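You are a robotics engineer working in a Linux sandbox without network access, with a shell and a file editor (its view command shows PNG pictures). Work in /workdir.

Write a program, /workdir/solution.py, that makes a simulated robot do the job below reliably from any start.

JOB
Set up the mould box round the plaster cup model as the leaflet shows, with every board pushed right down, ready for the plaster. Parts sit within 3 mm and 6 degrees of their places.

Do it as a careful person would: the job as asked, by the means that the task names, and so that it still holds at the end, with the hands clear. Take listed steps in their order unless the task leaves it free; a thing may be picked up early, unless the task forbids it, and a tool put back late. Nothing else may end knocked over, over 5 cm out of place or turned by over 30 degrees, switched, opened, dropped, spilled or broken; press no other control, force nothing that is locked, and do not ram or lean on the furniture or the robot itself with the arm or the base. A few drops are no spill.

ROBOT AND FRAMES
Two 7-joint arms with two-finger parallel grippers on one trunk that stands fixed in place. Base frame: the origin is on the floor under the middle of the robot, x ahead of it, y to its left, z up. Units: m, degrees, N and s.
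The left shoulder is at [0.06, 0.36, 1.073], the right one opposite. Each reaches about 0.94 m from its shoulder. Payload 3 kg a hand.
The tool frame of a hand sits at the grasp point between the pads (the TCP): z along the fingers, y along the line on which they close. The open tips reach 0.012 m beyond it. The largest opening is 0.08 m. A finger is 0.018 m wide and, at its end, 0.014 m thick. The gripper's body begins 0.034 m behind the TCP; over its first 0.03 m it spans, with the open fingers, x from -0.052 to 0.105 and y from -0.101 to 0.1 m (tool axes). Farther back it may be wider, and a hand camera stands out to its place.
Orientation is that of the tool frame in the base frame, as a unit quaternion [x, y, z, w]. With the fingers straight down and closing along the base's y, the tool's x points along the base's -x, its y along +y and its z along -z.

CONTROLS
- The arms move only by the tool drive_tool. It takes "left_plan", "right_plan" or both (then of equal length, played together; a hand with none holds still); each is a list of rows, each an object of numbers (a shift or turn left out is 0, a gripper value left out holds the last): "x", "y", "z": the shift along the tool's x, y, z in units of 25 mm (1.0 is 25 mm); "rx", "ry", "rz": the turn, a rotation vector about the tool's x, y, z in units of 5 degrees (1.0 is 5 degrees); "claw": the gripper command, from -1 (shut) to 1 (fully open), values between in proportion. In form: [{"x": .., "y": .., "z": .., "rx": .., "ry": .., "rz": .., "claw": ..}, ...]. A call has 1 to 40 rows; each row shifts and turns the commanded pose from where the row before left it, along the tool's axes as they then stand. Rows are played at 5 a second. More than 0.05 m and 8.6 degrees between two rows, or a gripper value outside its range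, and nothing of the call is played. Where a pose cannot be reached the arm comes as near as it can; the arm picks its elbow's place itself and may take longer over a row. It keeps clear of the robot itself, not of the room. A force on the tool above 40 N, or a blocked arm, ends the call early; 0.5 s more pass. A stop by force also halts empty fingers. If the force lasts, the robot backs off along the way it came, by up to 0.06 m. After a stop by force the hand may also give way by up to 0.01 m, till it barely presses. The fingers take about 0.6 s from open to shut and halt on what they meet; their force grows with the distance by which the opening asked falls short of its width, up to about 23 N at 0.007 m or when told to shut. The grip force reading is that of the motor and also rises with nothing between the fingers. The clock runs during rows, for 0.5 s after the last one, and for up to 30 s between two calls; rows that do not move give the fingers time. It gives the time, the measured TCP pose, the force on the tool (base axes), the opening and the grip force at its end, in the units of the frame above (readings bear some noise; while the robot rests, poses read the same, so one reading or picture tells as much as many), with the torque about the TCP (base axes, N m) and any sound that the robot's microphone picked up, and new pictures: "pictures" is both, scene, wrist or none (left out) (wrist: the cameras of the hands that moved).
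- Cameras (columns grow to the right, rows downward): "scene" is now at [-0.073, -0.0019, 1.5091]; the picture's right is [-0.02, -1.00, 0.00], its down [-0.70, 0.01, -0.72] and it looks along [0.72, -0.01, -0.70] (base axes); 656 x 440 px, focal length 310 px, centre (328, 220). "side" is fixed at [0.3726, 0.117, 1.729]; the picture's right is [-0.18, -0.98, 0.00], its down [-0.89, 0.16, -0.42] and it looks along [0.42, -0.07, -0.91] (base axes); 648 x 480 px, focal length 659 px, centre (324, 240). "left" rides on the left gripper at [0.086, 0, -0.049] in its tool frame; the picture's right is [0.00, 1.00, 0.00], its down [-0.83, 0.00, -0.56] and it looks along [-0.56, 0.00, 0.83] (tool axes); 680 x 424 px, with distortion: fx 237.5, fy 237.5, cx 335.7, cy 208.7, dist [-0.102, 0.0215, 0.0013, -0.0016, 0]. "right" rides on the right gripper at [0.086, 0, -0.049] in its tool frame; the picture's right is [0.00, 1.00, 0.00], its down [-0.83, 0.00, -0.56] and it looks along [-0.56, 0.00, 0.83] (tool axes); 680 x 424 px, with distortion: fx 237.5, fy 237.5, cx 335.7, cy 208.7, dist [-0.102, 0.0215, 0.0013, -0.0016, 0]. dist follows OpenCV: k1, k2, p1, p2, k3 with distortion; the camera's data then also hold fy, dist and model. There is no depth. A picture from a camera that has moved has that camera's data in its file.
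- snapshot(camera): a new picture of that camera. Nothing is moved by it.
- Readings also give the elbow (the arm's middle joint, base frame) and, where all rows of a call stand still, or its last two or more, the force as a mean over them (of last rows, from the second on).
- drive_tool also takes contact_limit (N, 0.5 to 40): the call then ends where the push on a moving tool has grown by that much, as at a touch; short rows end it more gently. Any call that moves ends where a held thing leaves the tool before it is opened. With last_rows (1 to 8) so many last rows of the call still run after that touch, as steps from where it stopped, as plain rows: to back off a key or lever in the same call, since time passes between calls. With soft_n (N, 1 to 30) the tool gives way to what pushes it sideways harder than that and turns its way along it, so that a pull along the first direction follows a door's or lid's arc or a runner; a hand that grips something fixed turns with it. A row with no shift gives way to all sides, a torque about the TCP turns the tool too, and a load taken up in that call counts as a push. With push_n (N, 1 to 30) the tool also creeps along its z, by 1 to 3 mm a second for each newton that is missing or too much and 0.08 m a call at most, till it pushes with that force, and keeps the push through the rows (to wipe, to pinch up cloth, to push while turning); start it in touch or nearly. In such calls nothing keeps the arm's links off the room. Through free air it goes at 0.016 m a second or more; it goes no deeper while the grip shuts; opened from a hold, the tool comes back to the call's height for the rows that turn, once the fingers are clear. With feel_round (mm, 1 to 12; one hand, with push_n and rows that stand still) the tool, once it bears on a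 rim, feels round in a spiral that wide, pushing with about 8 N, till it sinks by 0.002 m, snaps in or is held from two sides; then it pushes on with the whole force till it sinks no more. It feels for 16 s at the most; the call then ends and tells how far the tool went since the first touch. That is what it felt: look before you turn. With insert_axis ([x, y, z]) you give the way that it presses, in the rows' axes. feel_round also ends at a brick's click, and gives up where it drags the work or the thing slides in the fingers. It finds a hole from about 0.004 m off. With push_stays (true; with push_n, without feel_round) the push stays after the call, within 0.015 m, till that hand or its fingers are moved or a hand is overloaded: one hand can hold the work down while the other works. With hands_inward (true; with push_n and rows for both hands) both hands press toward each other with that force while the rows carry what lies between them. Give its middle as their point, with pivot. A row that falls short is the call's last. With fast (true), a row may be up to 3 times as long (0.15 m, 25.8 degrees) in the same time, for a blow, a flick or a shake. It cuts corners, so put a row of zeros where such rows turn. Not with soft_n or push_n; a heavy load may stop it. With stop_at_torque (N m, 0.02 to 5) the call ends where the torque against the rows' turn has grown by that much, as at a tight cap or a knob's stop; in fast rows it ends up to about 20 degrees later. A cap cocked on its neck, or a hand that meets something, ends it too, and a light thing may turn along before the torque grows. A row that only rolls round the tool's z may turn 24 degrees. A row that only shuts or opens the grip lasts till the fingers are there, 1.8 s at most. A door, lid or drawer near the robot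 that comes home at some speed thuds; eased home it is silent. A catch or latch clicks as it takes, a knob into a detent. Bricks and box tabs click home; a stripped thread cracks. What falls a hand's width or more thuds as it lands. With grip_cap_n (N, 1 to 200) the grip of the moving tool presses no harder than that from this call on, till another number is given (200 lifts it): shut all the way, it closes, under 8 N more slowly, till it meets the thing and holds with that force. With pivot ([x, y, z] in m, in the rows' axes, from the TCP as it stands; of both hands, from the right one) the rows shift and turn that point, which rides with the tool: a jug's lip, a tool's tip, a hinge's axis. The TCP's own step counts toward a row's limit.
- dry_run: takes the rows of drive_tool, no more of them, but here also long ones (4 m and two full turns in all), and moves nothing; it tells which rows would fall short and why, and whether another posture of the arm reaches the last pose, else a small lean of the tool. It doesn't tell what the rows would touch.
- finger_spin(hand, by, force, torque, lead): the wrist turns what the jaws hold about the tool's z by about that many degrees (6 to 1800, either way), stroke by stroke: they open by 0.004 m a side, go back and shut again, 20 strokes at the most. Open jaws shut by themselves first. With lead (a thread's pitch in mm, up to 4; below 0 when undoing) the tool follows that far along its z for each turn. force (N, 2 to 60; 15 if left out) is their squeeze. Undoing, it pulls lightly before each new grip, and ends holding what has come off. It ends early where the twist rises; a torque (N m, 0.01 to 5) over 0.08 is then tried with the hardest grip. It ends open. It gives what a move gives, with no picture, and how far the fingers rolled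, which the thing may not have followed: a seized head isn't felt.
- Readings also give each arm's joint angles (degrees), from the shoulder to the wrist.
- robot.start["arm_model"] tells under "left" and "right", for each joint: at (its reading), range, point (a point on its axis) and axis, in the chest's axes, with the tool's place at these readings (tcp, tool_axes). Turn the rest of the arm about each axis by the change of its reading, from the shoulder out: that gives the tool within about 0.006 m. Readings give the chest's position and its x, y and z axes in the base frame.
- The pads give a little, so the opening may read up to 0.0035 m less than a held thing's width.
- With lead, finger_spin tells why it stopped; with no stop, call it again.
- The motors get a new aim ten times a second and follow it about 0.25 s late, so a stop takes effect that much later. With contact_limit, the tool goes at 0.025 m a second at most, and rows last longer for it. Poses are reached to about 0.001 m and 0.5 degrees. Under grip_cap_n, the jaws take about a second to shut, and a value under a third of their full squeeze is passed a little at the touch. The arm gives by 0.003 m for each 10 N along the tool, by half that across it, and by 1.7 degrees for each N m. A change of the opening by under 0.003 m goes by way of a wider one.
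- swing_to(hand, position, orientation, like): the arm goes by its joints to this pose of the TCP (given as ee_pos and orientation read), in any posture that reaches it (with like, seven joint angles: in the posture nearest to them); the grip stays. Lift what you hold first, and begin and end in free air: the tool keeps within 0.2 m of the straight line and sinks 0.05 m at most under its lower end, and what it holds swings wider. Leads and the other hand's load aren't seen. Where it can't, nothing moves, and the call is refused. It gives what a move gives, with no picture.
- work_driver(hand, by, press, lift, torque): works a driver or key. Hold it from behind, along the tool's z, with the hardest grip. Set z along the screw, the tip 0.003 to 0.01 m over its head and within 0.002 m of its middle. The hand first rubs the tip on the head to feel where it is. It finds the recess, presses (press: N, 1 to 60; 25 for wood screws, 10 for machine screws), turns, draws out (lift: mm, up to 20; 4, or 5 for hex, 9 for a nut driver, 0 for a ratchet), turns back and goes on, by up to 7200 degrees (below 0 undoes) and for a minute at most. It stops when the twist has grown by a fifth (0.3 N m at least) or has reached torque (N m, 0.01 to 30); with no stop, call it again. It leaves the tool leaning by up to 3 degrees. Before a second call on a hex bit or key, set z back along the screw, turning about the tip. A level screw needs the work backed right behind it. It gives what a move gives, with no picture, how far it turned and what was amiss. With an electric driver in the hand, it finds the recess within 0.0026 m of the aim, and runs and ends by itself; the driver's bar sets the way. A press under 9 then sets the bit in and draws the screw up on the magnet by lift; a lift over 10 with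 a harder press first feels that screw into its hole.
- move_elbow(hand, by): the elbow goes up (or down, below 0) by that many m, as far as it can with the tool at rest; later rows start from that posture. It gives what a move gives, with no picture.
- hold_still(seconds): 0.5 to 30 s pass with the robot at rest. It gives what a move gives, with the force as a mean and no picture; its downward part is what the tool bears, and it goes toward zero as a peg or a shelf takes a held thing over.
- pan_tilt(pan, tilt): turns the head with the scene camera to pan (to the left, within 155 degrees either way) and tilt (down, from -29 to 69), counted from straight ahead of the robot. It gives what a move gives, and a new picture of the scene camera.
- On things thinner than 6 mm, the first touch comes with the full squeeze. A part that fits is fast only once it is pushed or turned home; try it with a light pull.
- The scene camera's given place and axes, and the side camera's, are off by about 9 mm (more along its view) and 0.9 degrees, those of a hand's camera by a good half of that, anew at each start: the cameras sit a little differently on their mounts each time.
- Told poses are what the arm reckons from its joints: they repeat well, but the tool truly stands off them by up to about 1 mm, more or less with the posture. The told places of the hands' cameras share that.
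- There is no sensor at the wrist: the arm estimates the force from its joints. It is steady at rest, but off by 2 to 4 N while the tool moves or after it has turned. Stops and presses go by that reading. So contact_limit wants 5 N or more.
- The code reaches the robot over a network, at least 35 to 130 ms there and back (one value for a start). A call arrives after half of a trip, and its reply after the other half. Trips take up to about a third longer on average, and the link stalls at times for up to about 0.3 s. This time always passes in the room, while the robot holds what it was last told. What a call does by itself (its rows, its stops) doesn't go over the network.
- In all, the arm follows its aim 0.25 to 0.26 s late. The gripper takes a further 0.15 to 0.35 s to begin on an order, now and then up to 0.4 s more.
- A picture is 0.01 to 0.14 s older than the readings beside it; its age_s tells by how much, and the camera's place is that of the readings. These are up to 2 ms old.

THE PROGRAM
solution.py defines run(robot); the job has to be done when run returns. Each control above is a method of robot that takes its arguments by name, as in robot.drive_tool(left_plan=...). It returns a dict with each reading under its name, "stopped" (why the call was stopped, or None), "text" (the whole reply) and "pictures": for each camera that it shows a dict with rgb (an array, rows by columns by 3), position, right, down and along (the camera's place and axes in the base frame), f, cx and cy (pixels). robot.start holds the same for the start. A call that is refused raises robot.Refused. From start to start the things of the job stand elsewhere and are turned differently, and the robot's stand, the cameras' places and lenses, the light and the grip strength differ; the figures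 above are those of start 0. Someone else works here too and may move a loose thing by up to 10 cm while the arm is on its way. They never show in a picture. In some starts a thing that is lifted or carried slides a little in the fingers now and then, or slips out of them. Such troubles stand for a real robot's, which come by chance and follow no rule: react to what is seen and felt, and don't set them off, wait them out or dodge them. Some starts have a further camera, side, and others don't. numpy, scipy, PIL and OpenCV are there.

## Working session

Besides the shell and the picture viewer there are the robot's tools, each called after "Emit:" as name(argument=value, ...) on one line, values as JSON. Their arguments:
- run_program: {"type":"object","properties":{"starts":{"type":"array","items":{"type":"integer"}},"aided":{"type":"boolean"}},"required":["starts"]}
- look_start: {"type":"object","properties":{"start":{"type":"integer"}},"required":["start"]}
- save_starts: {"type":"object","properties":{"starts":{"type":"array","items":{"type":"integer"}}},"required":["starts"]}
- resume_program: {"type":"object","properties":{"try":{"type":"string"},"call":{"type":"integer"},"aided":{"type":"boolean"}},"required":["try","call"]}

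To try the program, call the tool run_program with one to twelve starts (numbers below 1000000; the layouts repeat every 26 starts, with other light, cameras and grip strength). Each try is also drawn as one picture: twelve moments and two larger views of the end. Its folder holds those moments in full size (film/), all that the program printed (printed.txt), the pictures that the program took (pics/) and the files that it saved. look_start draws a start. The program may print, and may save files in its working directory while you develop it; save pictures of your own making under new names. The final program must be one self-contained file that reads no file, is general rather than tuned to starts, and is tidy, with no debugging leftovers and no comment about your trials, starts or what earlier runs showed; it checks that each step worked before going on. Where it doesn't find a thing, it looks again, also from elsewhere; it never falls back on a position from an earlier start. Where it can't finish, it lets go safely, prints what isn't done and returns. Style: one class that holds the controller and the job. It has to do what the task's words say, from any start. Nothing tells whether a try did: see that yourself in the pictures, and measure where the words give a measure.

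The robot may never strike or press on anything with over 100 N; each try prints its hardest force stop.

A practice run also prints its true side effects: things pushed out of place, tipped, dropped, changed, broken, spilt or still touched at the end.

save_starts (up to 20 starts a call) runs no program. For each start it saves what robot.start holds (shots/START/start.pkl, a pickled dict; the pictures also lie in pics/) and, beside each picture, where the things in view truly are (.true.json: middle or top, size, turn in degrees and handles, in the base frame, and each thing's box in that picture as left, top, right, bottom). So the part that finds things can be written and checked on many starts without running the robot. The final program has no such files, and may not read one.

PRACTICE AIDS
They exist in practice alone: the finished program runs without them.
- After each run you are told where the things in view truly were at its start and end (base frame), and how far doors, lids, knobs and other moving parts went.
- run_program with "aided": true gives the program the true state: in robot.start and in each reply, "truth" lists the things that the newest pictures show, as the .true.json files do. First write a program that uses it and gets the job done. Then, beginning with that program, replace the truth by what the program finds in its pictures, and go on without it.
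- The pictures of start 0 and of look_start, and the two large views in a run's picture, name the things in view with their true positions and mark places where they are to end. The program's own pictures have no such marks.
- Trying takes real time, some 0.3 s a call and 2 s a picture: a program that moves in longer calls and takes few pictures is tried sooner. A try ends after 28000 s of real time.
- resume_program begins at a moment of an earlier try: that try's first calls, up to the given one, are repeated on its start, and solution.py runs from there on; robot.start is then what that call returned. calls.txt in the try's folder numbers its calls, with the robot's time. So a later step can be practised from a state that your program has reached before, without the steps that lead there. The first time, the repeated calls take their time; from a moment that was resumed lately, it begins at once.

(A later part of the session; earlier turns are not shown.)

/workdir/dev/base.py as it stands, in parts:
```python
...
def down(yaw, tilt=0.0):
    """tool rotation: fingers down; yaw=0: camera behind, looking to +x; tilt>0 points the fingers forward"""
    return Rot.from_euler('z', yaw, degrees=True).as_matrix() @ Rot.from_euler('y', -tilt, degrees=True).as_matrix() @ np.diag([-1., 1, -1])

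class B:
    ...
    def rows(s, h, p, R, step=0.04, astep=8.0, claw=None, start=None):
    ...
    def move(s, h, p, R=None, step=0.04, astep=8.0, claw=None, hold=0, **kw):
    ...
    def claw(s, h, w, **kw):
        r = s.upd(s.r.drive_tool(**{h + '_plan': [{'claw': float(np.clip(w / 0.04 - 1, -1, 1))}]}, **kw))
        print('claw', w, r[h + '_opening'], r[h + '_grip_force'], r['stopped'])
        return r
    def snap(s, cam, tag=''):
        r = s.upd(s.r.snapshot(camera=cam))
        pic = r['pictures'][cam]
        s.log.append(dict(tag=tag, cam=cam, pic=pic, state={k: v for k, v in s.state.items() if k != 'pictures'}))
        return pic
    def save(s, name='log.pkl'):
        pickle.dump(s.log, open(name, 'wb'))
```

Emit:
run_program(starts=[0], aided=true)

```text
start 0: the program ran to its end; ended at 53 s after 44 calls; force stops 0; side effects: none; picture: runs/003_start0/film.png
truly, at the start (base frame, m): casting plate middle [0.782, 0.047, 0.769], turned -91.0 degrees; mould key middle [0.647, 0.167, 0.748], turned -118.0 degrees; mould key middle [0.78, 0.175, 0.748], turned -90.0 degrees; mould key middle [0.853, 0.247, 0.748], turned -115.0 degrees; mould key middle [0.818, 0.172, 0.748], turned -67.0 degrees; pouring collar middle [0.761, 0.305, 0.746], turned -82.0 degrees; plaster cup model middle [0.622, 0.101, 0.766], turned -95.0 degrees; foot ring middle [0.63, 0.023, 0.745], turned -92.0 degrees; pale cottle board middle [0.758, -0.115, 0.788], turned -2.0 degrees; dark cottle board middle [0.757, -0.152, 0.788], turned -2.0 degrees; pale cottle board middle [0.755, -0.189, 0.788], turned -2.0 degrees; dark cottle board middle [0.754, -0.226, 0.788], turned -2.0 degrees; bridge bar middle [0.759, -0.078, 0.763], turned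 -2.0 degrees; board rack middle [0.757, -0.152, 0.751], turned -92.0 degrees; colour pot middle [0.715, 0.392, 0.75], turned -84.0 degrees; colour pot middle [0.805, 0.39, 0.75], turned -84.0 degrees
truly, at the end (base frame, m): casting plate middle [0.782, 0.047, 0.769], turned -91.0 degrees; mould key middle [0.647, 0.167, 0.748], turned -118.0 degrees; mould key middle [0.78, 0.175, 0.748], turned -90.0 degrees; mould key middle [0.853, 0.247, 0.748], turned -115.0 degrees; mould key middle [0.818, 0.172, 0.748], turned -67.0 degrees; pouring collar middle [0.761, 0.305, 0.746], turned -82.0 degrees; plaster cup model middle [0.622, 0.101, 0.766], turned -95.0 degrees; foot ring middle [0.63, 0.023, 0.745], turned -92.0 degrees; pale cottle board middle [0.758, -0.115, 0.788], turned -2.0 degrees; dark cottle board middle [0.757, -0.152, 0.788], turned -2.0 degrees; pale cottle board middle [0.755, -0.189, 0.788], turned -2.0 degrees; dark cottle board middle [0.754, -0.226, 0.788], turned -2.0 degrees; bridge bar middle [0.759, -0.078, 0.763], turned -2.0 degrees; board rack middle [0.757, -0.152, 0.751], turned -92.0 degrees; colour pot middle [0.715, 0.392, 0.75], turned -84.0 degrees; brown mailer right inner wall middle [0.697, 0.484, 0.741], turned to 0.0 degrees (shut 90.0, open 0.0)
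truly, parts that move: brown mailer right inner wall turns from 90 (shut) to 0 (open) degrees: 0 at the start, 0 to 0 on the way, 0 at the end; brown mailer right front ear turns from 90 (shut) to 0 (open) degrees: -0 at the start, -0 to -0 on the way, -0 at the end
31]}, {'name': 'dark cottle board', 'centre': [0.757, -0.152, 0.788], 'size': [0.16, 0.009, 0.085], 'yaw': -2.0, 'tilt': 0, 'foot_top_z': [0.746, 0.831]}, {'name': 'pale cottle board', 'centre': [0.755, -0.189, 0.788], 'size': [0.16, 0.009, 0.085], 'yaw': -2.0, 'tilt': 0, 'foot_top_z': [0.746, 0.831]}, {'name': 'dark cottle board', 'centre': [0.754, -0.226, 0.788], 'size': [0.16, 0.009, 0.085], 'yaw': -2.0, 'tilt': 0, 'foot_top_z': [0.746, 0.831]}, {'name': 'bridge bar', 'centre': [0.759, -0.078, 0.763], 'size': [0.16, 0.009, 0.034], 'yaw': -2.0, 'tilt': 0, 'foot_top_z': [0.746, 0.78]}, {'name': 'board rack', 'centre': [0.757, -0.152, 0.751], 'size': [0.18, 0.11, 0.022], 'yaw': -92.0, 'tilt': 0, 'foot_top_z': [0.74, 0.762]}, {'name': 'colour pot', 'centre': [0.715, 0.392, 0.75], 'size': [0.037, 0.037, 0.021], 'yaw': -84.0, 'tilt': 0, 'foot_top_z': [0.74, 0.761]}, {'name': 'brown mailer right inner wall', 'centre': [0.697, 0.484, 0.741], 'handles': [[0.697, 0.465, 0.741]], 'moves': 'turns', 'axis': [-1.0, 0.0, 0.0], 'pivot': [0.697, 0.511, 0.741], 'now': 0.0, 'shut_open': [90.0, 0.0]}], 'pictures': {'right': {'position': array([ 0.741 , -0.3751,  0.8769]), 'right': array([-0.9848,  0.1738, -0.0024]), 'down': array([0.0996, 0.5754, 0.8118]), 'along': array([ 0.1425,  0.7993, -0.5839]), 'f': 237.5, 'cx': 335.7, 'cy': 208.7, 'fy': 237.5, 'dist': array([-0.102 ,  0.0215,  0.0013, -0.0016,  0.    ]), 'model': 'radial', 'age_s': 0.043, 'rgb': array([[[178, 157, 135],
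        [178, 157, 136],
        [178, 157, 136],
        ...,
        [ 84,  79,  79],
        [ 85,  79,  80],
        [ 85,  79,  80]],

       [[178, 157, 135],
        [178, 158, 136],
        [178, 158, 136],
        ...,
        [ 84,  79,  80],
        [ 84,  79,  80],
        [ 86,  80,  81]],

       [[177, 156, 134],
        [178, 158, 136],
        [178, 158, 136],
        ...,
        [ 82,  77,  78],
        [ 83,  78,  79],
        [ 85,  79,  81]],

       ...,

       [[224, 204, 181],
        [224, 203, 180],
        [223, 203, 180],
        ...,
        [ 37,  28,  14],
        [ 36,  28,  13],
        [ 36,  27,  12]],

       [[223, 202, 180],
        [224, 203, 181],
        [223, 203, 180],
        ...,
        [ 41,  33,  20],
        [ 37,  28,  14],
        [ 37,  28,  14]],

       [[225, 204, 183],
        [224, 204, 182],
        [223, 203, 181],
        ...,
        [ 49,  41,  28],
        [ 38,  30,  16],
        [ 38,  31,  16]]], shape=(424, 680, 3), dtype=uint8)}}}
```

```bash
cd /workdir; ls runs/003_start0 runs/003_start0/*/ | head -90; head -c 4500 runs/003_start0/printed.txt | tail -c 1500; grep -E "^(left|right) t=" runs/003_start0/printed.txt
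```

```text
runs/003_start0:
calls.txt
film
film.png
log.pkl
pics
printed.txt
solution.py

runs/003_start0/film/:
00_0s.png
01_5s.png
02_11s.png
03_18s.png
04_24s.png
05_30s.png
06_30s.png
07_35s.png
08_41s.png
09_47s.png
10_53s.png
11_53s.png

runs/003_start0/pics/:
000_left.json
000_left.png
000_right.json
000_right.png
000_scene.json
000_scene.png
000_side.json
000_side.png
004_left.json
004_left.png
006_left.json
006_left.png
008_left.json
008_left.png
010_left.json
010_left.png
013_left.json
013_left.png
015_left.json
015_left.png
017_left.json
017_left.png
021_left.json
021_left.png
023_left.json
023_left.png
026_left.json
026_left.png
028_left.json
028_left.png
033_left.json
033_left.png
036_left.json
036_left.png
039_left.json
039_left.png
042_left.json
042_left.png
046_right.json
046_right.png
048_right.json
048_right.png
050_right.json
050_right.png
053_right.json
053_right.png
eft t=15.8 to [0.8172 0.047  0.8492] err [-30.1   0.7  25.7] ang 53.78 F [3.5, 0.0, 0.3] open 0.0801 
left t=18.3 to [0.782 0.047 0.88 ] err [-0.2  0.2 -0.4] ang 0.26 F [2.3, 0.3, 0.2] open 0.0801 
left t=19.7 to [0.782 0.047 0.825] err [-0.4  0.6 -0.1] ang 0.28 F [1.3, 0.6, 0.4] open 0.0801 
left t=23.1 to [0.782 0.047 0.88 ] err [-0.1 -0.6 -0.4] ang 0.41 F [3.5, 2.0, -1.8] open 0.0801 
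left t=24.4 to [ 0.76 -0.05  0.88] err [ 1.7 10.5  0.1] ang 0.44 F [3.7, 1.6, -0.5] open 0.0801 
left t=26.3 to [ 0.76 -0.05  0.88] err [0.2 0.8 0.8] ang 0.52 F [2.4, 1.4, 0.0] open 0.0801 
left t=29.7 to [0.76 0.   0.9 ] err [ 0.8 -0.4 -1. ] ang 0.26 F [0.2, 0.4, -0.4] open 0.0801 
left t=31.9 to [0.8  0.21 0.88] err [ 0.3  0.6 -1. ] ang 0.43 F [0.2, -1.1, 1.6] open 0.0801 
left t=33.4 to [0.8   0.175 0.79 ] err [ 0.  -0.3  0.3] ang 0.28 F [1.7, 0.3, 0.8] open 0.0801 
left t=35.2 to [0.761 0.305 0.79 ] err [-1.4  0.  -0.1] ang 0.43 F [0.3, 0.5, 0.4] open 0.0801 
left t=37.7 to [0.622 0.101 0.86 ] err [-0.3  0.1  0.7] ang 0.43 F [0.6, -0.6, 0.3] open 0.0801 
left t=39.0 to [0.622 0.101 0.82 ] err [-0.1  0.6 -0.4] ang 0.16 F [1.2, 0.5, 0.6] open 0.0801 
left t=40.9 to [0.622 0.101 0.82 ] err [ 0.  -0.2 -0.1] ang 0.37 F [2.1, 1.7, 2.0] open 0.0801 
left t=43.5 to [0.5 0.3 1. ] err [-0.7  1.  -0.9] ang 0.47 F [1.1, -0.1, 0.5] open 0.0801 
right t=46.8 to [ 0.757 -0.152  0.92 ] err [ 0.1 -0.1  0.4] ang 0.00 F [0.4, 2.2, 1.0] open 0.0801 
right t=48.2 to [ 0.757 -0.152  0.87 ] err [ 0.3 -0.3 -0.5]right t=2.1 to [ 0.45 -0.45  1.05] err [-0.6 -0.5  0.2] ang 0.16 F [-0.3, 2.0, 0.7] open 0.0801 
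left t=5.0 to [0.9558 0.17   0.9949] err [-76.2   3.9  -1.4] ang 2.72 F [1.4, 1.4, -0.2] open 0.0801 
left t=5.8 to [0.9558 0.05   0.9949] err [-76.  123.   -1.3] ang 2.71 F [1.2, 1.5, -0.4] open 0.0801 
left t=6.6 to [ 0.9558 -0.05    0.9949] err [-76.4 221.   -1.6] ang 2.60 F [1.4, 1.3, -0.3] open 0.0801 
left t=8.8 to [0.782 0.047 0.88 ] err [ 0.9  0.1 -0.3] ang 0.32 F [1.1, -0.1, -0.2] open 0.0801 
left t=11.0 to [0.782 0.047 0.88 ] err [0.3 0.2 1.1] ang 0.42 F [-0.4, -0.2, 2.0] open 0.0801 
left t=14.8 to [0.782 0.047 0.88 ] err [ 0.1 -0.2 -0.5] ang 0.15 F [4.1, 1.2, 0.4] open 0.0801 
left t=15.8 to [0.8172 0.047  0.8492] err [-30.1   0.7  25.7] ang 53.78 F [3.5, 0.0, 0.3] open 0.0801 
left t=18.3 to [0.782 0.047 0.88 ] err [-0.2  0.2 -0.4] ang 0.26 F [2.3, 0.3, 0.2] open 0.0801 
left t=19.7 to [0.782 0.047 0.825] err [-0.4  0.6 -0.1] ang 0.28 F [1.3, 0.6, 0.4] open 0.0801 
left t=23.1 to [0.782 0.047 0.88 ] err [-0.1 -0.6 -0.4] ang 0.41 F [3.5, 2.0, -1.8] open 0.0801 
left t=24.4 to [ 0.76 -0.05  0.88] err [ 1.7 10.5  0.1] ang 0.44 F [3.7, 1.6, -0.5] open 0.0801 
left t=26.3 to [ 0.76 -0.05  0.88] err [0.2 0.8 0.8] ang 0.52 F [2.4, 1.4, 0.0] open 0.0801 
left t=29.7 to [0.76 0.   0.9 ] err [ 0.8 -0.4 -1. ] ang 0.26 F [0.2, 0.4, -0.4] open 0.0801 
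left t=31.9 to [0.8  0.21 0.88] err [ 0.3  0.6 -1. ] ang 0.43 F [0.2, -1.1, 1.6] open 0.0801 
left t=33.4 to [0.8   0.175 0.79 ] err [ 0.  -0.3  0.3] ang 0.28 F [1.7, 0.3, 0.8] open 0.0801 
left t=35.2 to [0.761 0.305 0.79 ] err [-1.4  0.  -0.1] ang 0.43 F [0.3, 0.5, 0.4] open 0.0801 
left t=37.7 to [0.622 0.101 0.86 ] err [-0.3  0.1  0.7] ang 0.43 F [0.6, -0.6, 0.3] open 0.0801 
left t=39.0 to [0.622 0.101 0.82 ] err [-0.1  0.6 -0.4] ang 0.16 F [1.2, 0.5, 0.6] open 0.0801 
left t=40.9 to [0.622 0.101 0.82 ] err [ 0.  -0.2 -0.1] ang 0.37 F [2.1, 1.7, 2.0] open 0.0801 
left t=43.5 to [0.5 0.3 1. ] err [-0.7  1.  -0.9] ang 0.47 F [1.1, -0.1, 0.5] open 0.0801 
right t=46.8 to [ 0.757 -0.152  0.92 ] err [ 0.1 -0.1  0.4] ang 0.00 F [0.4, 2.2, 1.0] open 0.0801 
right t=48.2 to [ 0.757 -0.152  0.87 ] err [ 0.3 -0.3 -0.5] ang 0.00 F [0.0, 0.7, 1.1] open 0.0801 
right t=51.4 to [ 0.757 -0.24   0.88 ] err [-0.5  0.   0.8] ang 0.23 F [1.4, -1.2, 1.5] open 0.0801 
right t=53.1 to [ 0.757 -0.28   0.86 ] err [0.7 0.5 0. ] ang 0.13 F [-0.7, 0.3, 1.0] open 0.0801 
```

```bash
cd /workdir; cat > dev/mont.py <<'E'
import sys
from PIL import Image, ImageDraw
# usage: mont.py out cols scale rot files...
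out, cols, sc, rot = sys.argv[1], int(sys.argv[2]), float(sys.argv[3]), int(sys.argv[4])
ims=[]
for f in sys.argv[5:]:
    box=None
    if '@' in f: f,b=f.split('@'); box=tuple(map(int,b.split(',')))
    im=Image.open(f).convert('RGB')
    if box: im=im.crop(box)
    if rot: im=im.rotate(rot,expand=True)
    im=im.resize((int(im.width*sc),int(im.height*sc)),Image.BICUBIC)
    ImageDraw.Draw(im).text((4,4),f.split('/')[-1],fill=(255,0,255))
    ims.append(im)
w=max(i.width for i in ims);h=max(i.height for i in ims)
W=Image.new('RGB',(w*cols,h*((len(ims)+cols-1)//cols)))
for i,im in enumerate(ims): W.paste(im,((i%cols)*w,(i//cols)*h))
W.save(out)
E
P=runs/003_start0/pics; python dev/mont.py /tmp/a.png 1 2.5 180 $P/004_left.png;  python dev/mont.py /tmp/b.png 2 1.4 0 $P/0{10,13,15,21,23,26}_left.png; cat runs/003_start0/calls.txt | head -20
```

```text
1 2.1 s drive_tool
2 5.0 s drive_tool
3 5.1 s snapshot
4 5.8 s drive_tool
5 5.9 s snapshot
6 6.6 s drive_tool
7 6.7 s snapshot
8 8.8 s drive_tool
9 8.8 s snapshot
10 11.0 s drive_tool
11 11.0 s snapshot
12 14.8 s drive_tool
13 14.8 s snapshot
14 15.8 s drive_tool
15 15.9 s snapshot
16 18.3 s drive_tool
17 19.7 s drive_tool
18 19.7 s snapshot
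19 23.1 s drive_tool
20 23.1 s snapshot
```

View /tmp/a.png

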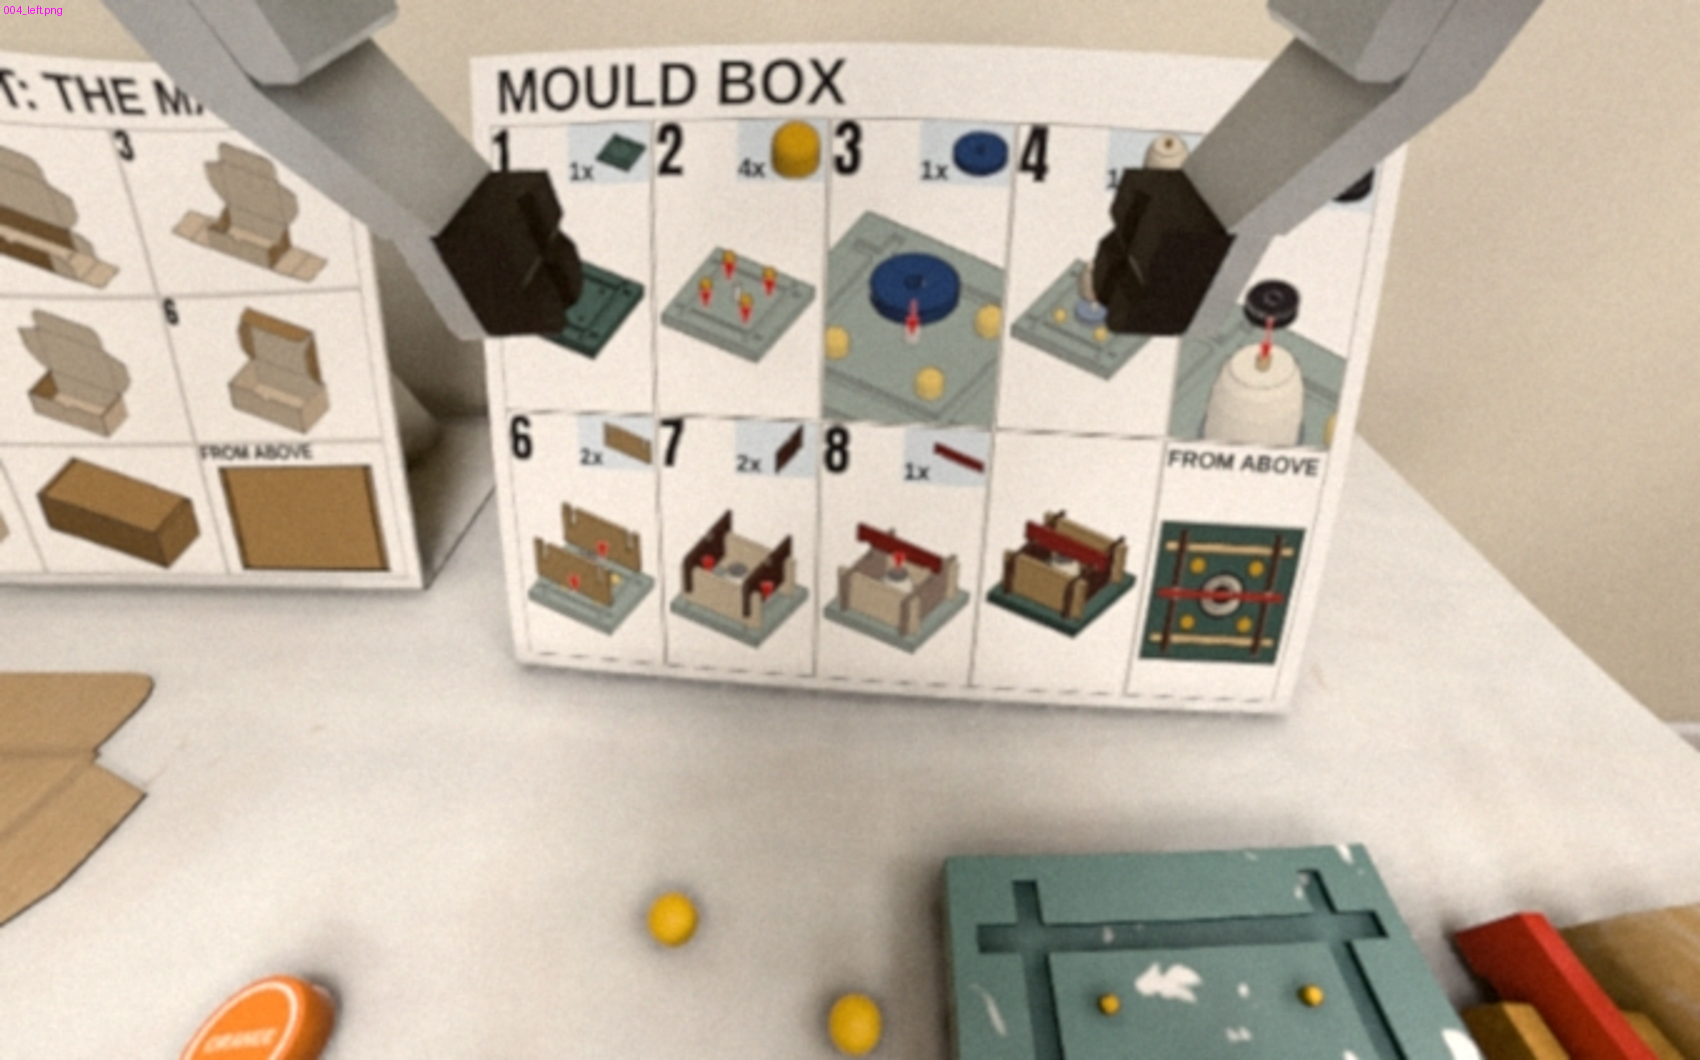

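View /tmp/b.png

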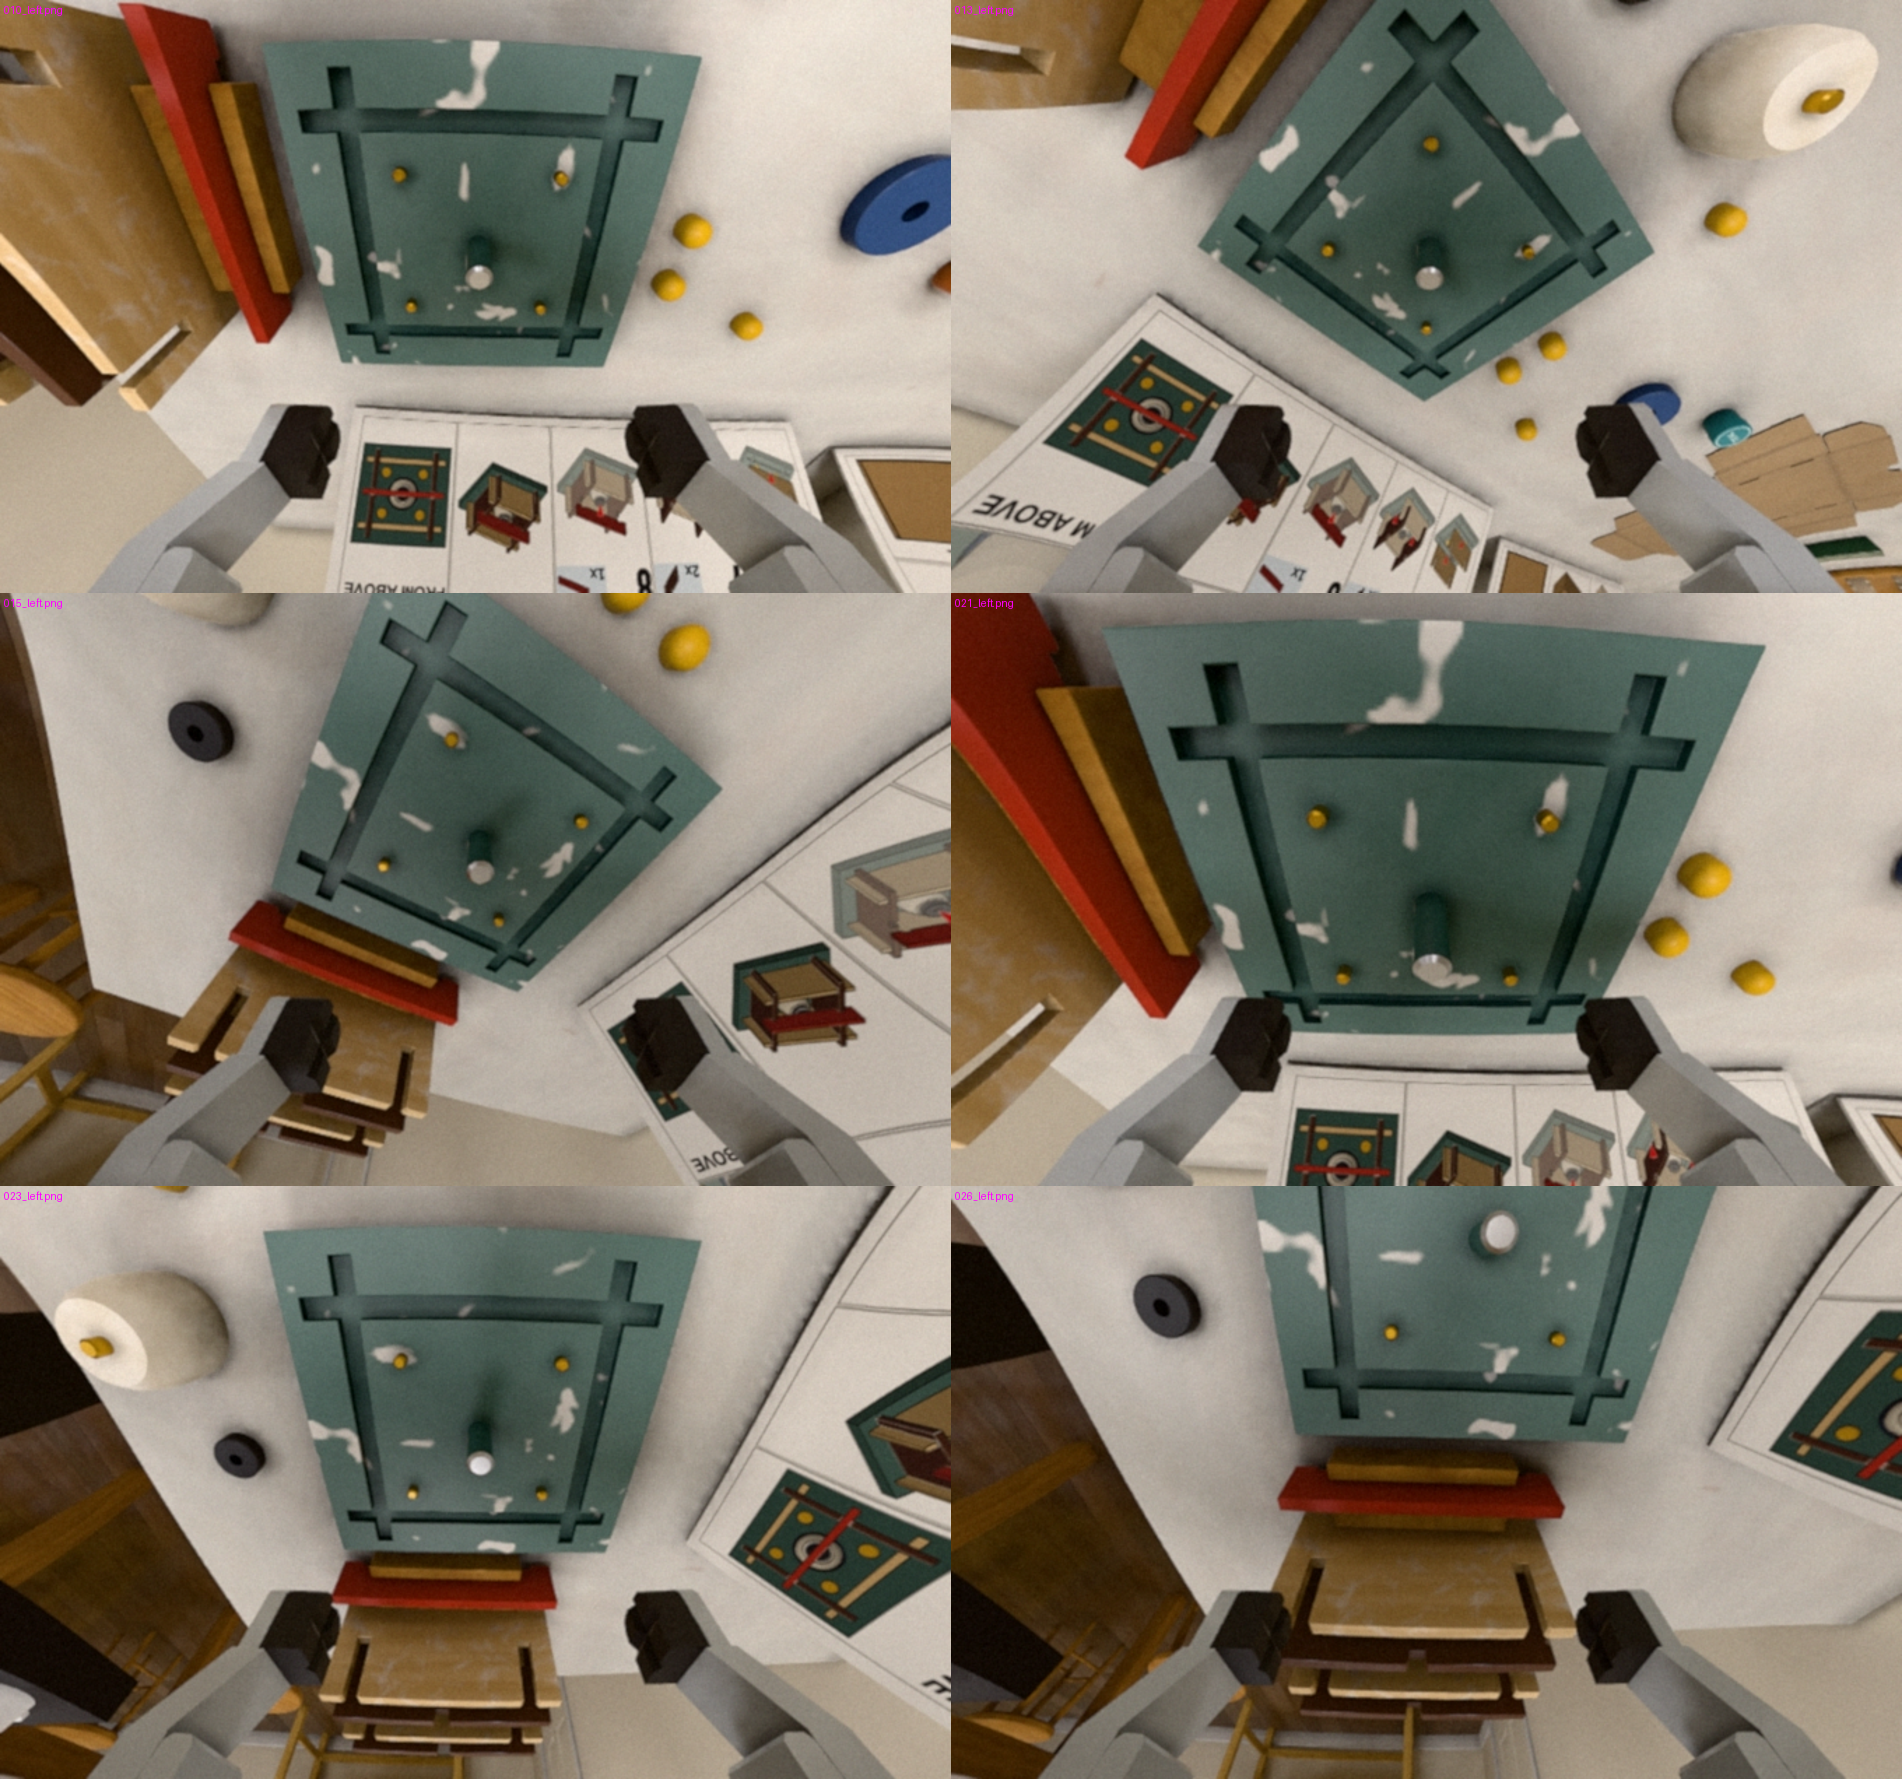

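```bash
cd /workdir; P=runs/003_start0/pics;  python dev/mont.py /tmp/b.png 2 1.4 180 $P/0{28,33,36,42}_left.png $P/0{46,48,50,53}_right.png; python dev/mont.py /tmp/a.png 2 5 180 $P/015_left.png@480,240,680,424  $P/021_left.png@230,330,430,424
```

```text
(no output)
```

View /tmp/b.png

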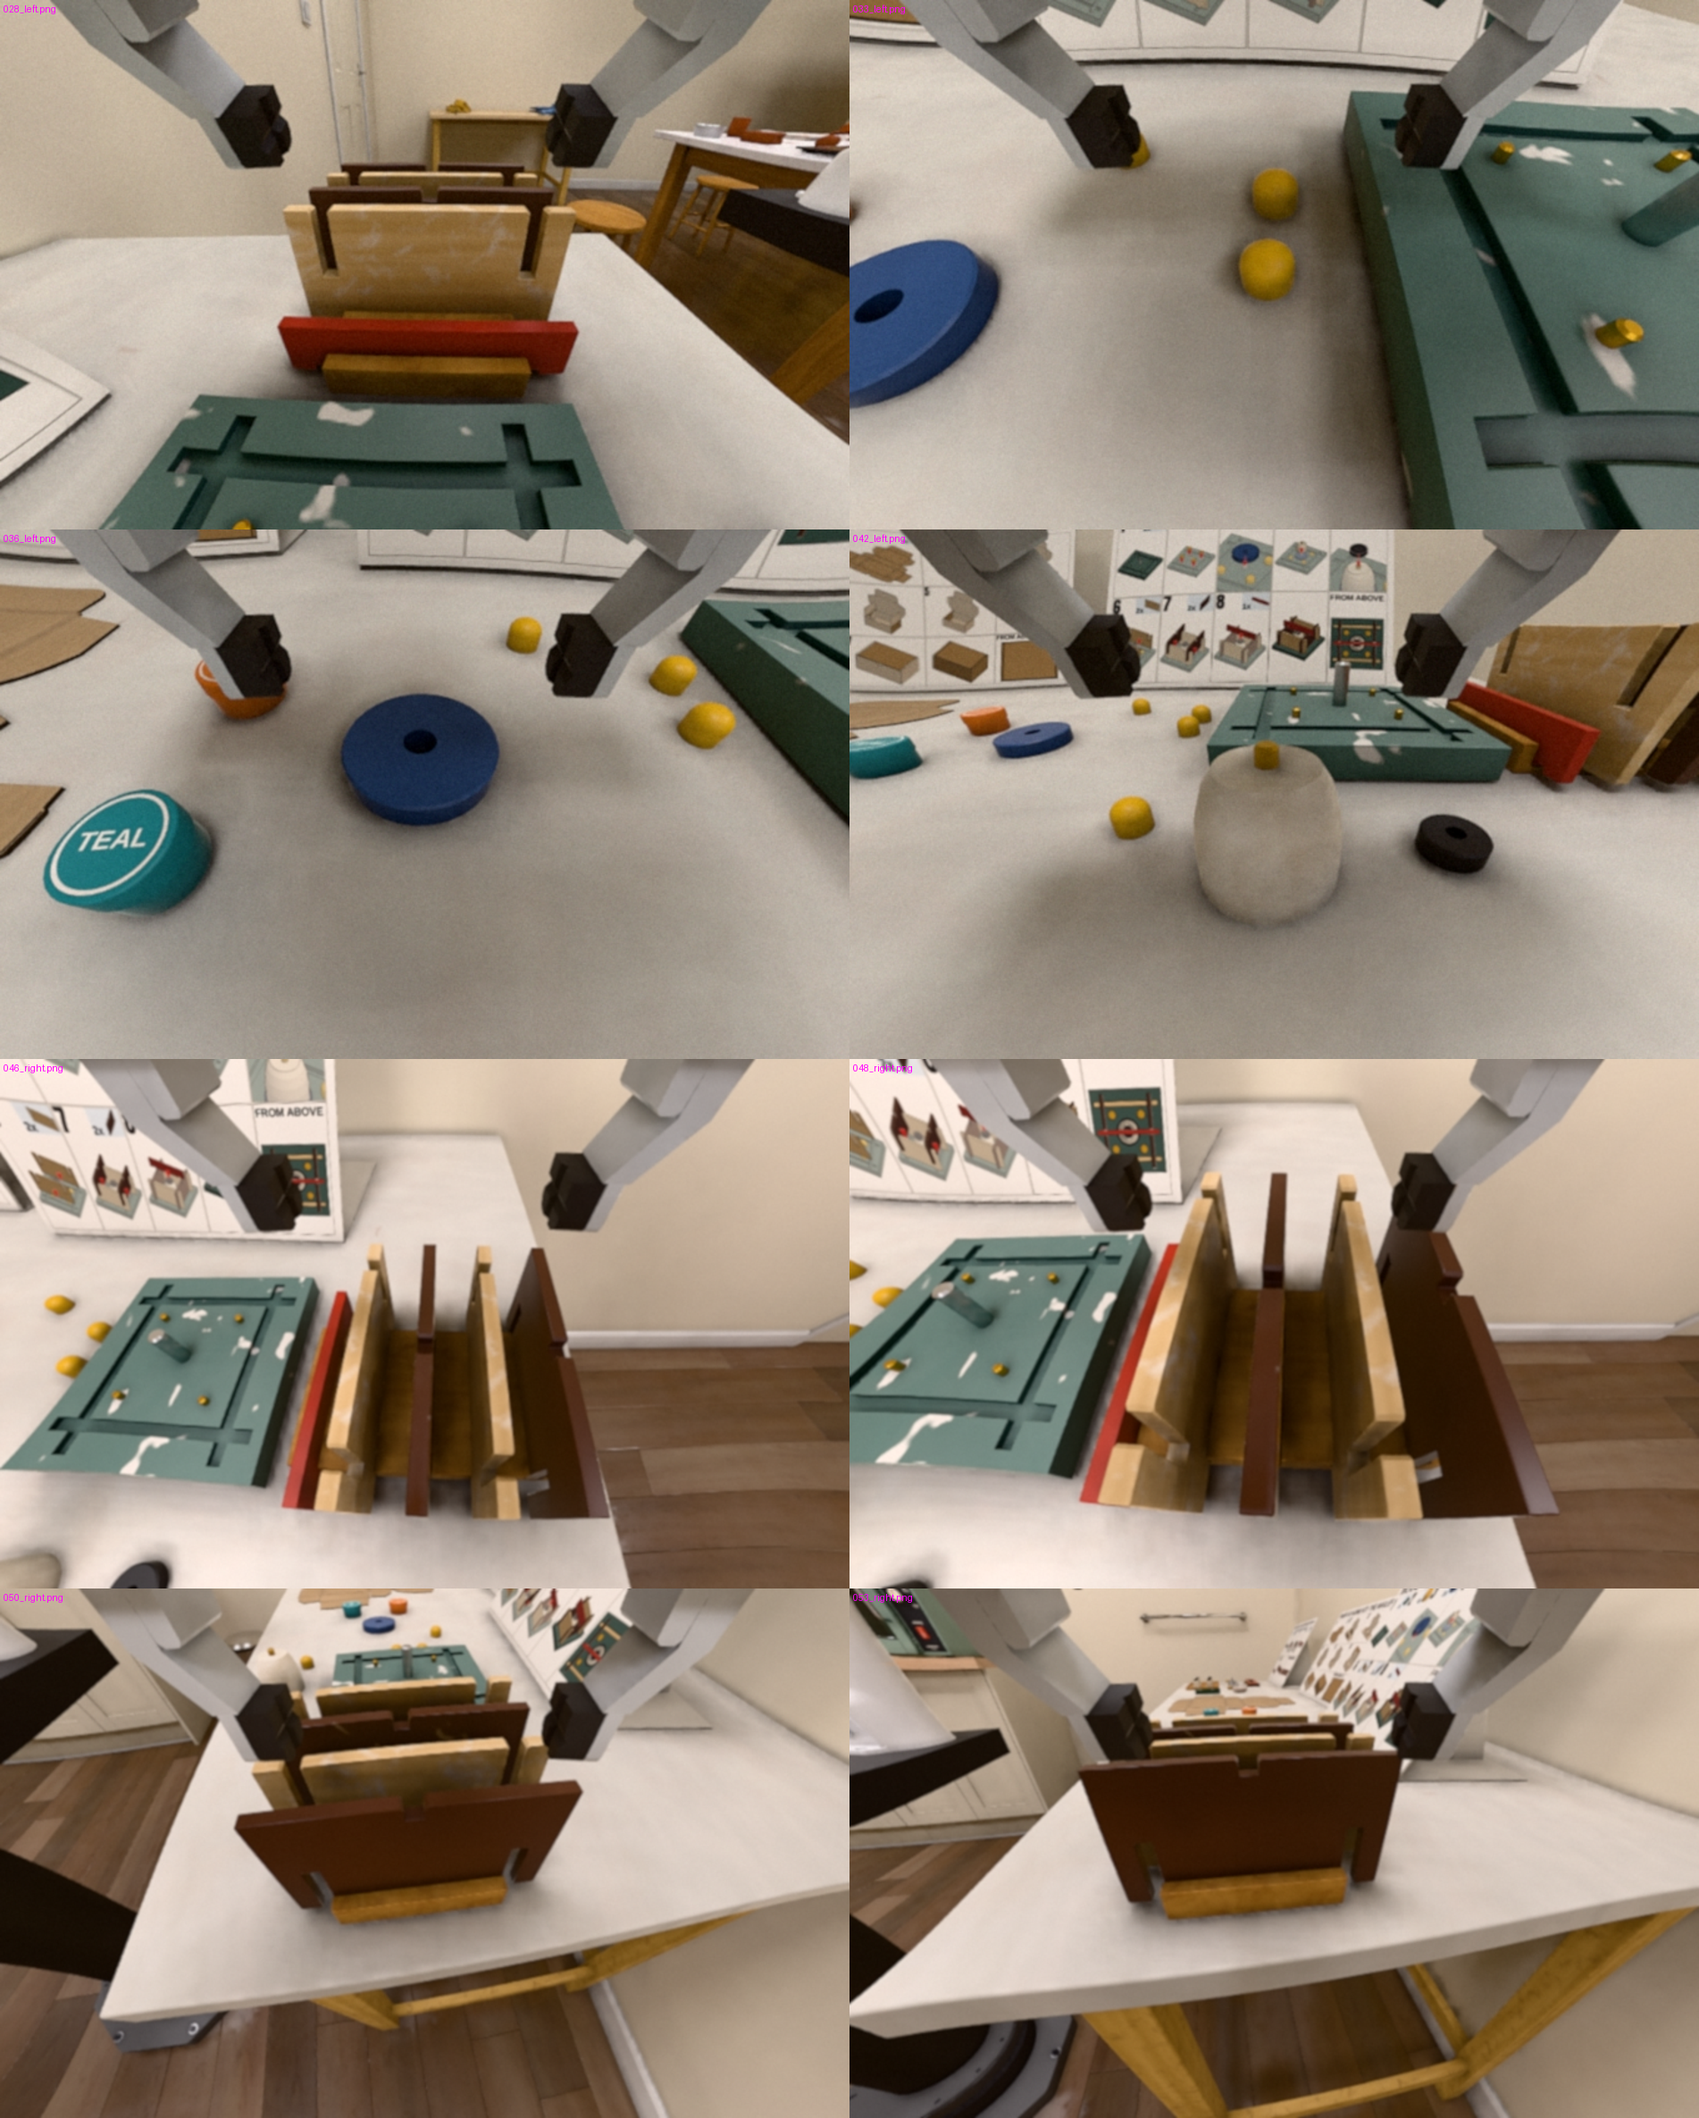

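```bash
cd /workdir; cat > dev/ex2.py <<'E'
def run(robot):
    b = B(robot)
    T = {t['name']: t for t in robot.start['truth']}
    c = np.array(T['casting plate']['centre'])
    h = 'left'
    print(robot.dry_run(left_plan=b.rows(h, np.array([0.95,0.0,0.85]), down(-20,20), step=1, astep=90)))
    R = down(-15, 25)
    b.move(h, [c[0], c[1], 0.88], R, hold=2, claw=0); b.snap(h, 'plate')
    b.move(h, [c[0], c[1], 0.785], R, hold=2, contact_limit=10); b.snap(h, 'plate')
    b.claw(h, 0); b.snap(h)
    print(b.last['text'])
    for i in range(1, 5):
        b.move(h, [c[0] - 0.018 * i, c[1], 0.785], R, step=0.005)
    print(b.last['text'])
    b.snap(h)
    for i in range(1, 5):
        b.move(h, [c[0] - 0.072, c[1], 0.785], down(-15 - 10 * i, 25), astep=3)
        print(b.last['left_moment'])
    b.snap(h)
    b.claw(h, 0.04)
    b.move(h, [c[0] - 0.072, c[1], 0.9], hold=2); b.snap(h)
    b.snap('side')
    b.save()
E
cat dev/base.py dev/ex2.py > solution.py
```

```text
(no output)
```

Emit:
run_program(starts=[8], aided=true)

```text
start 8: the program ran to its end; ended at 24 s after 21 calls; force stops 0; side effects: none; picture: runs/004_start8/film.png
truly, at the start (base frame, m): casting plate middle [0.833, 0.063, 0.769], turned -84.0 degrees; mould key middle [0.634, 0.208, 0.748], turned -77.0 degrees; mould key middle [0.704, 0.168, 0.748], turned -119.0 degrees; mould key middle [0.738, 0.227, 0.748], turned -117.0 degrees; mould key middle [0.851, 0.287, 0.748], turned -90.0 degrees; pouring collar middle [0.748, 0.305, 0.746], turned -122.0 degrees; plaster cup model middle [0.618, 0.088, 0.766], turned -111.0 degrees; foot ring middle [0.601, 0.014, 0.745], turned -56.0 degrees; pale cottle board middle [0.785, -0.114, 0.788], turned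 3.0 degrees; dark cottle board middle [0.787, -0.151, 0.788], turned 3.0 degrees; pale cottle board middle [0.789, -0.188, 0.788], turned 3.0 degrees; dark cottle board middle [0.791, -0.225, 0.788], turned 3.0 degrees; bridge bar middle [0.783, -0.077, 0.763], turned 3.0 degrees; colour pot middle [0.715, 0.392, 0.75], turned -84.0 degrees; brown mailer right inner wall middle [0.697, 0.484, 0.741], turned to 0.0 degrees (shut 90.0, open 0.0); brown mailer right front ear middle [0.616, 0.547, 0.741], turned to -0.0 degrees (shut 90.0, open 0.0)
truly, at the end (base frame, m): casting plate middle [0.761, 0.062, 0.769], turned -85.0 degrees; mould key middle [0.634, 0.208, 0.748], turned -77.0 degrees; mould key middle [0.704, 0.168, 0.748], turned -119.0 degrees; mould key middle [0.738, 0.227, 0.748], turned -117.0 degrees; mould key middle [0.851, 0.287, 0.748], turned -90.0 degrees; pouring collar middle [0.748, 0.305, 0.746], turned -122.0 degrees; plaster cup model middle [0.618, 0.088, 0.766], turned -111.0 degrees; foot ring middle [0.601, 0.014, 0.745], turned -56.0 degrees; pale cottle board middle [0.785, -0.114, 0.788], turned 3.0 degrees; dark cottle board middle [0.787, -0.151, 0.788], turned 3.0 degrees; pale cottle board middle [0.789, -0.188, 0.788], turned 3.0 degrees; dark cottle board middle [0.791, -0.225, 0.788], turned 3.0 degrees; bridge bar middle [0.783, -0.077, 0.763], turned 3.0 degrees; board rack middle [0.787, -0.151, 0.751], turned -87.0 degrees; mould box leaflet middle [1.073, 0.038, 0.873], turned -90.0 degrees; colour pot middle [0.805, 0.39, 0.75], turned -84.0 degrees
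truly, parts that move: brown mailer right inner wall turns from 90 (shut) to 0 (open) degrees: 0 at the start, 0 to 0 on the way, 0 at the end; brown mailer right front ear turns from 90 (shut) to 0 (open) degrees: -0 at the start, -0 to -0 on the way, -0 at the end
': -84.0, 'tilt': 0, 'foot_top_z': [0.74, 0.761]}, {'name': 'brown mailer right inner wall', 'centre': [0.697, 0.484, 0.741], 'handles': [[0.697, 0.465, 0.741]], 'moves': 'turns', 'axis': [-1.0, 0.0, 0.0], 'pivot': [0.697, 0.51, 0.741], 'now': 0.0, 'shut_open': [90.0, 0.0]}, {'name': 'brown mailer right front ear', 'centre': [0.616, 0.547, 0.741], 'handles': [[0.619, 0.528, 0.741]], 'moves': 'turns', 'axis': [-1.0, 0.0, 0.0], 'pivot': [0.614, 0.572, 0.741], 'now': -0.0, 'shut_open': [90.0, 0.0]}], 'pictures': {}}
left t=3.3 to [0.833 0.063 0.88 ] err [-0.6  0.2 -0.1] ang 0.27 F [0.8, 0.2, -2.3] open 0.04 
left t=8.2 to [0.833 0.063 0.785] err [ 0.5 -0.6  0.5] ang 0.45 F [-1.2, 0.2, 1.0] open 0.04 
claw 0 0.0118 33.0 None
taken
left t=11.3 to [0.815 0.063 0.785] err [1.8 0.  0.4] ang 0.55 F [3.9, 0.7, 1.4] open 0.0118 
left t=12.7 to [0.797 0.063 0.785] err [0.2 0.1 0.3] ang 0.19 F [5.0, -0.8, 1.0] open 0.0118 
left t=14.1 to [0.779 0.063 0.785] err [-0.1  0.   0.3] ang 0.30 F [6.8, 0.3, 1.7] open 0.0118 
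left t=15.5 to [0.761 0.063 0.785] err [ 0.2 -0.1  0.2] ang 0.35 F [4.5, 3.0, 2.0] open 0.0118 
time: 15.5
left_ee_pos: [0.7612, 0.0629, 0.7852]
left_orientation: [0.125, 0.969, -0.028, 0.213]
left_ft_force: [4.5, 3.0, 2.0]
left_moment: [-0.5, -0.07, 0.09]
left_opening: 0.0118
left_grip_force: 32.9
left_joint angles: [21.6, 53.0, 0.6, 90.3, -15.9, 12.6, 21.9]
left_elbow: [0.34, 0.2478, 1.197]
right_ee_pos: [0.3805, -0.6314, 1.0516]
right_orientation: [0.0, 1.0, 0.0, 0.0]
right_ft_force: [0.6, 0.6, -0.3]
right_moment: [0.0, 0.08, 0.09]
right_opening: 0.08
right_grip_force: 0.0
right_joint angles: [-39.8, -20.8, -0.5, 143.7, -0.2, 57.1, -40.1]
right_elbow: [0.0321, -0.3378, 1.398]
left joints allow a turn about the tool's z of: [260.0, -140.0]
chest position: [0.0003, 0.0001, 1.073]
chest axes: [[1.0, 0.0, -0.0002], [0.0, 1.0, 0.0], [0.0002, 0.0, 1.0]]
head pan, tilt: [1.2, 43.3]
left t=17.0 to [0.761 0.063 0.785] err [-0.9 -0.1 -0.1] ang 0.20 F [4.1, 3.4, 2.0] open 0.0118 
[-0.14, 0.23, 0.04]
left t=18.4 to [0.761 0.063 0.785] err [-1.  -0.6 -0.2] ang 0.13 F [-0.1, 1.9, 2.6] open 0.0118 
[-0.08, 0.24, 0.0]
left t=19.9 to [0.761 0.063 0.785] err [-0.7 -0.6  0. ] ang 0.16 F [-1.1, -1.5, 3.1] open 0.0118 
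[-0.1, 0.25, -0.08]
left t=21.3 to [0.761 0.063 0.785] err [ 0.  -0.7  0.1] ang 0.36 F [1.2, -4.4, 2.6] open 0.0118 
[-0.03, 0.3, 0.37]
claw 0.04 0.0398 0.2 None
left t=24.2 to [0.761 0.063 0.9  ] err [-1.1  0.  -0.4] ang 0.00 F [0.5, -0.1, 1.9] open 0.0398
```

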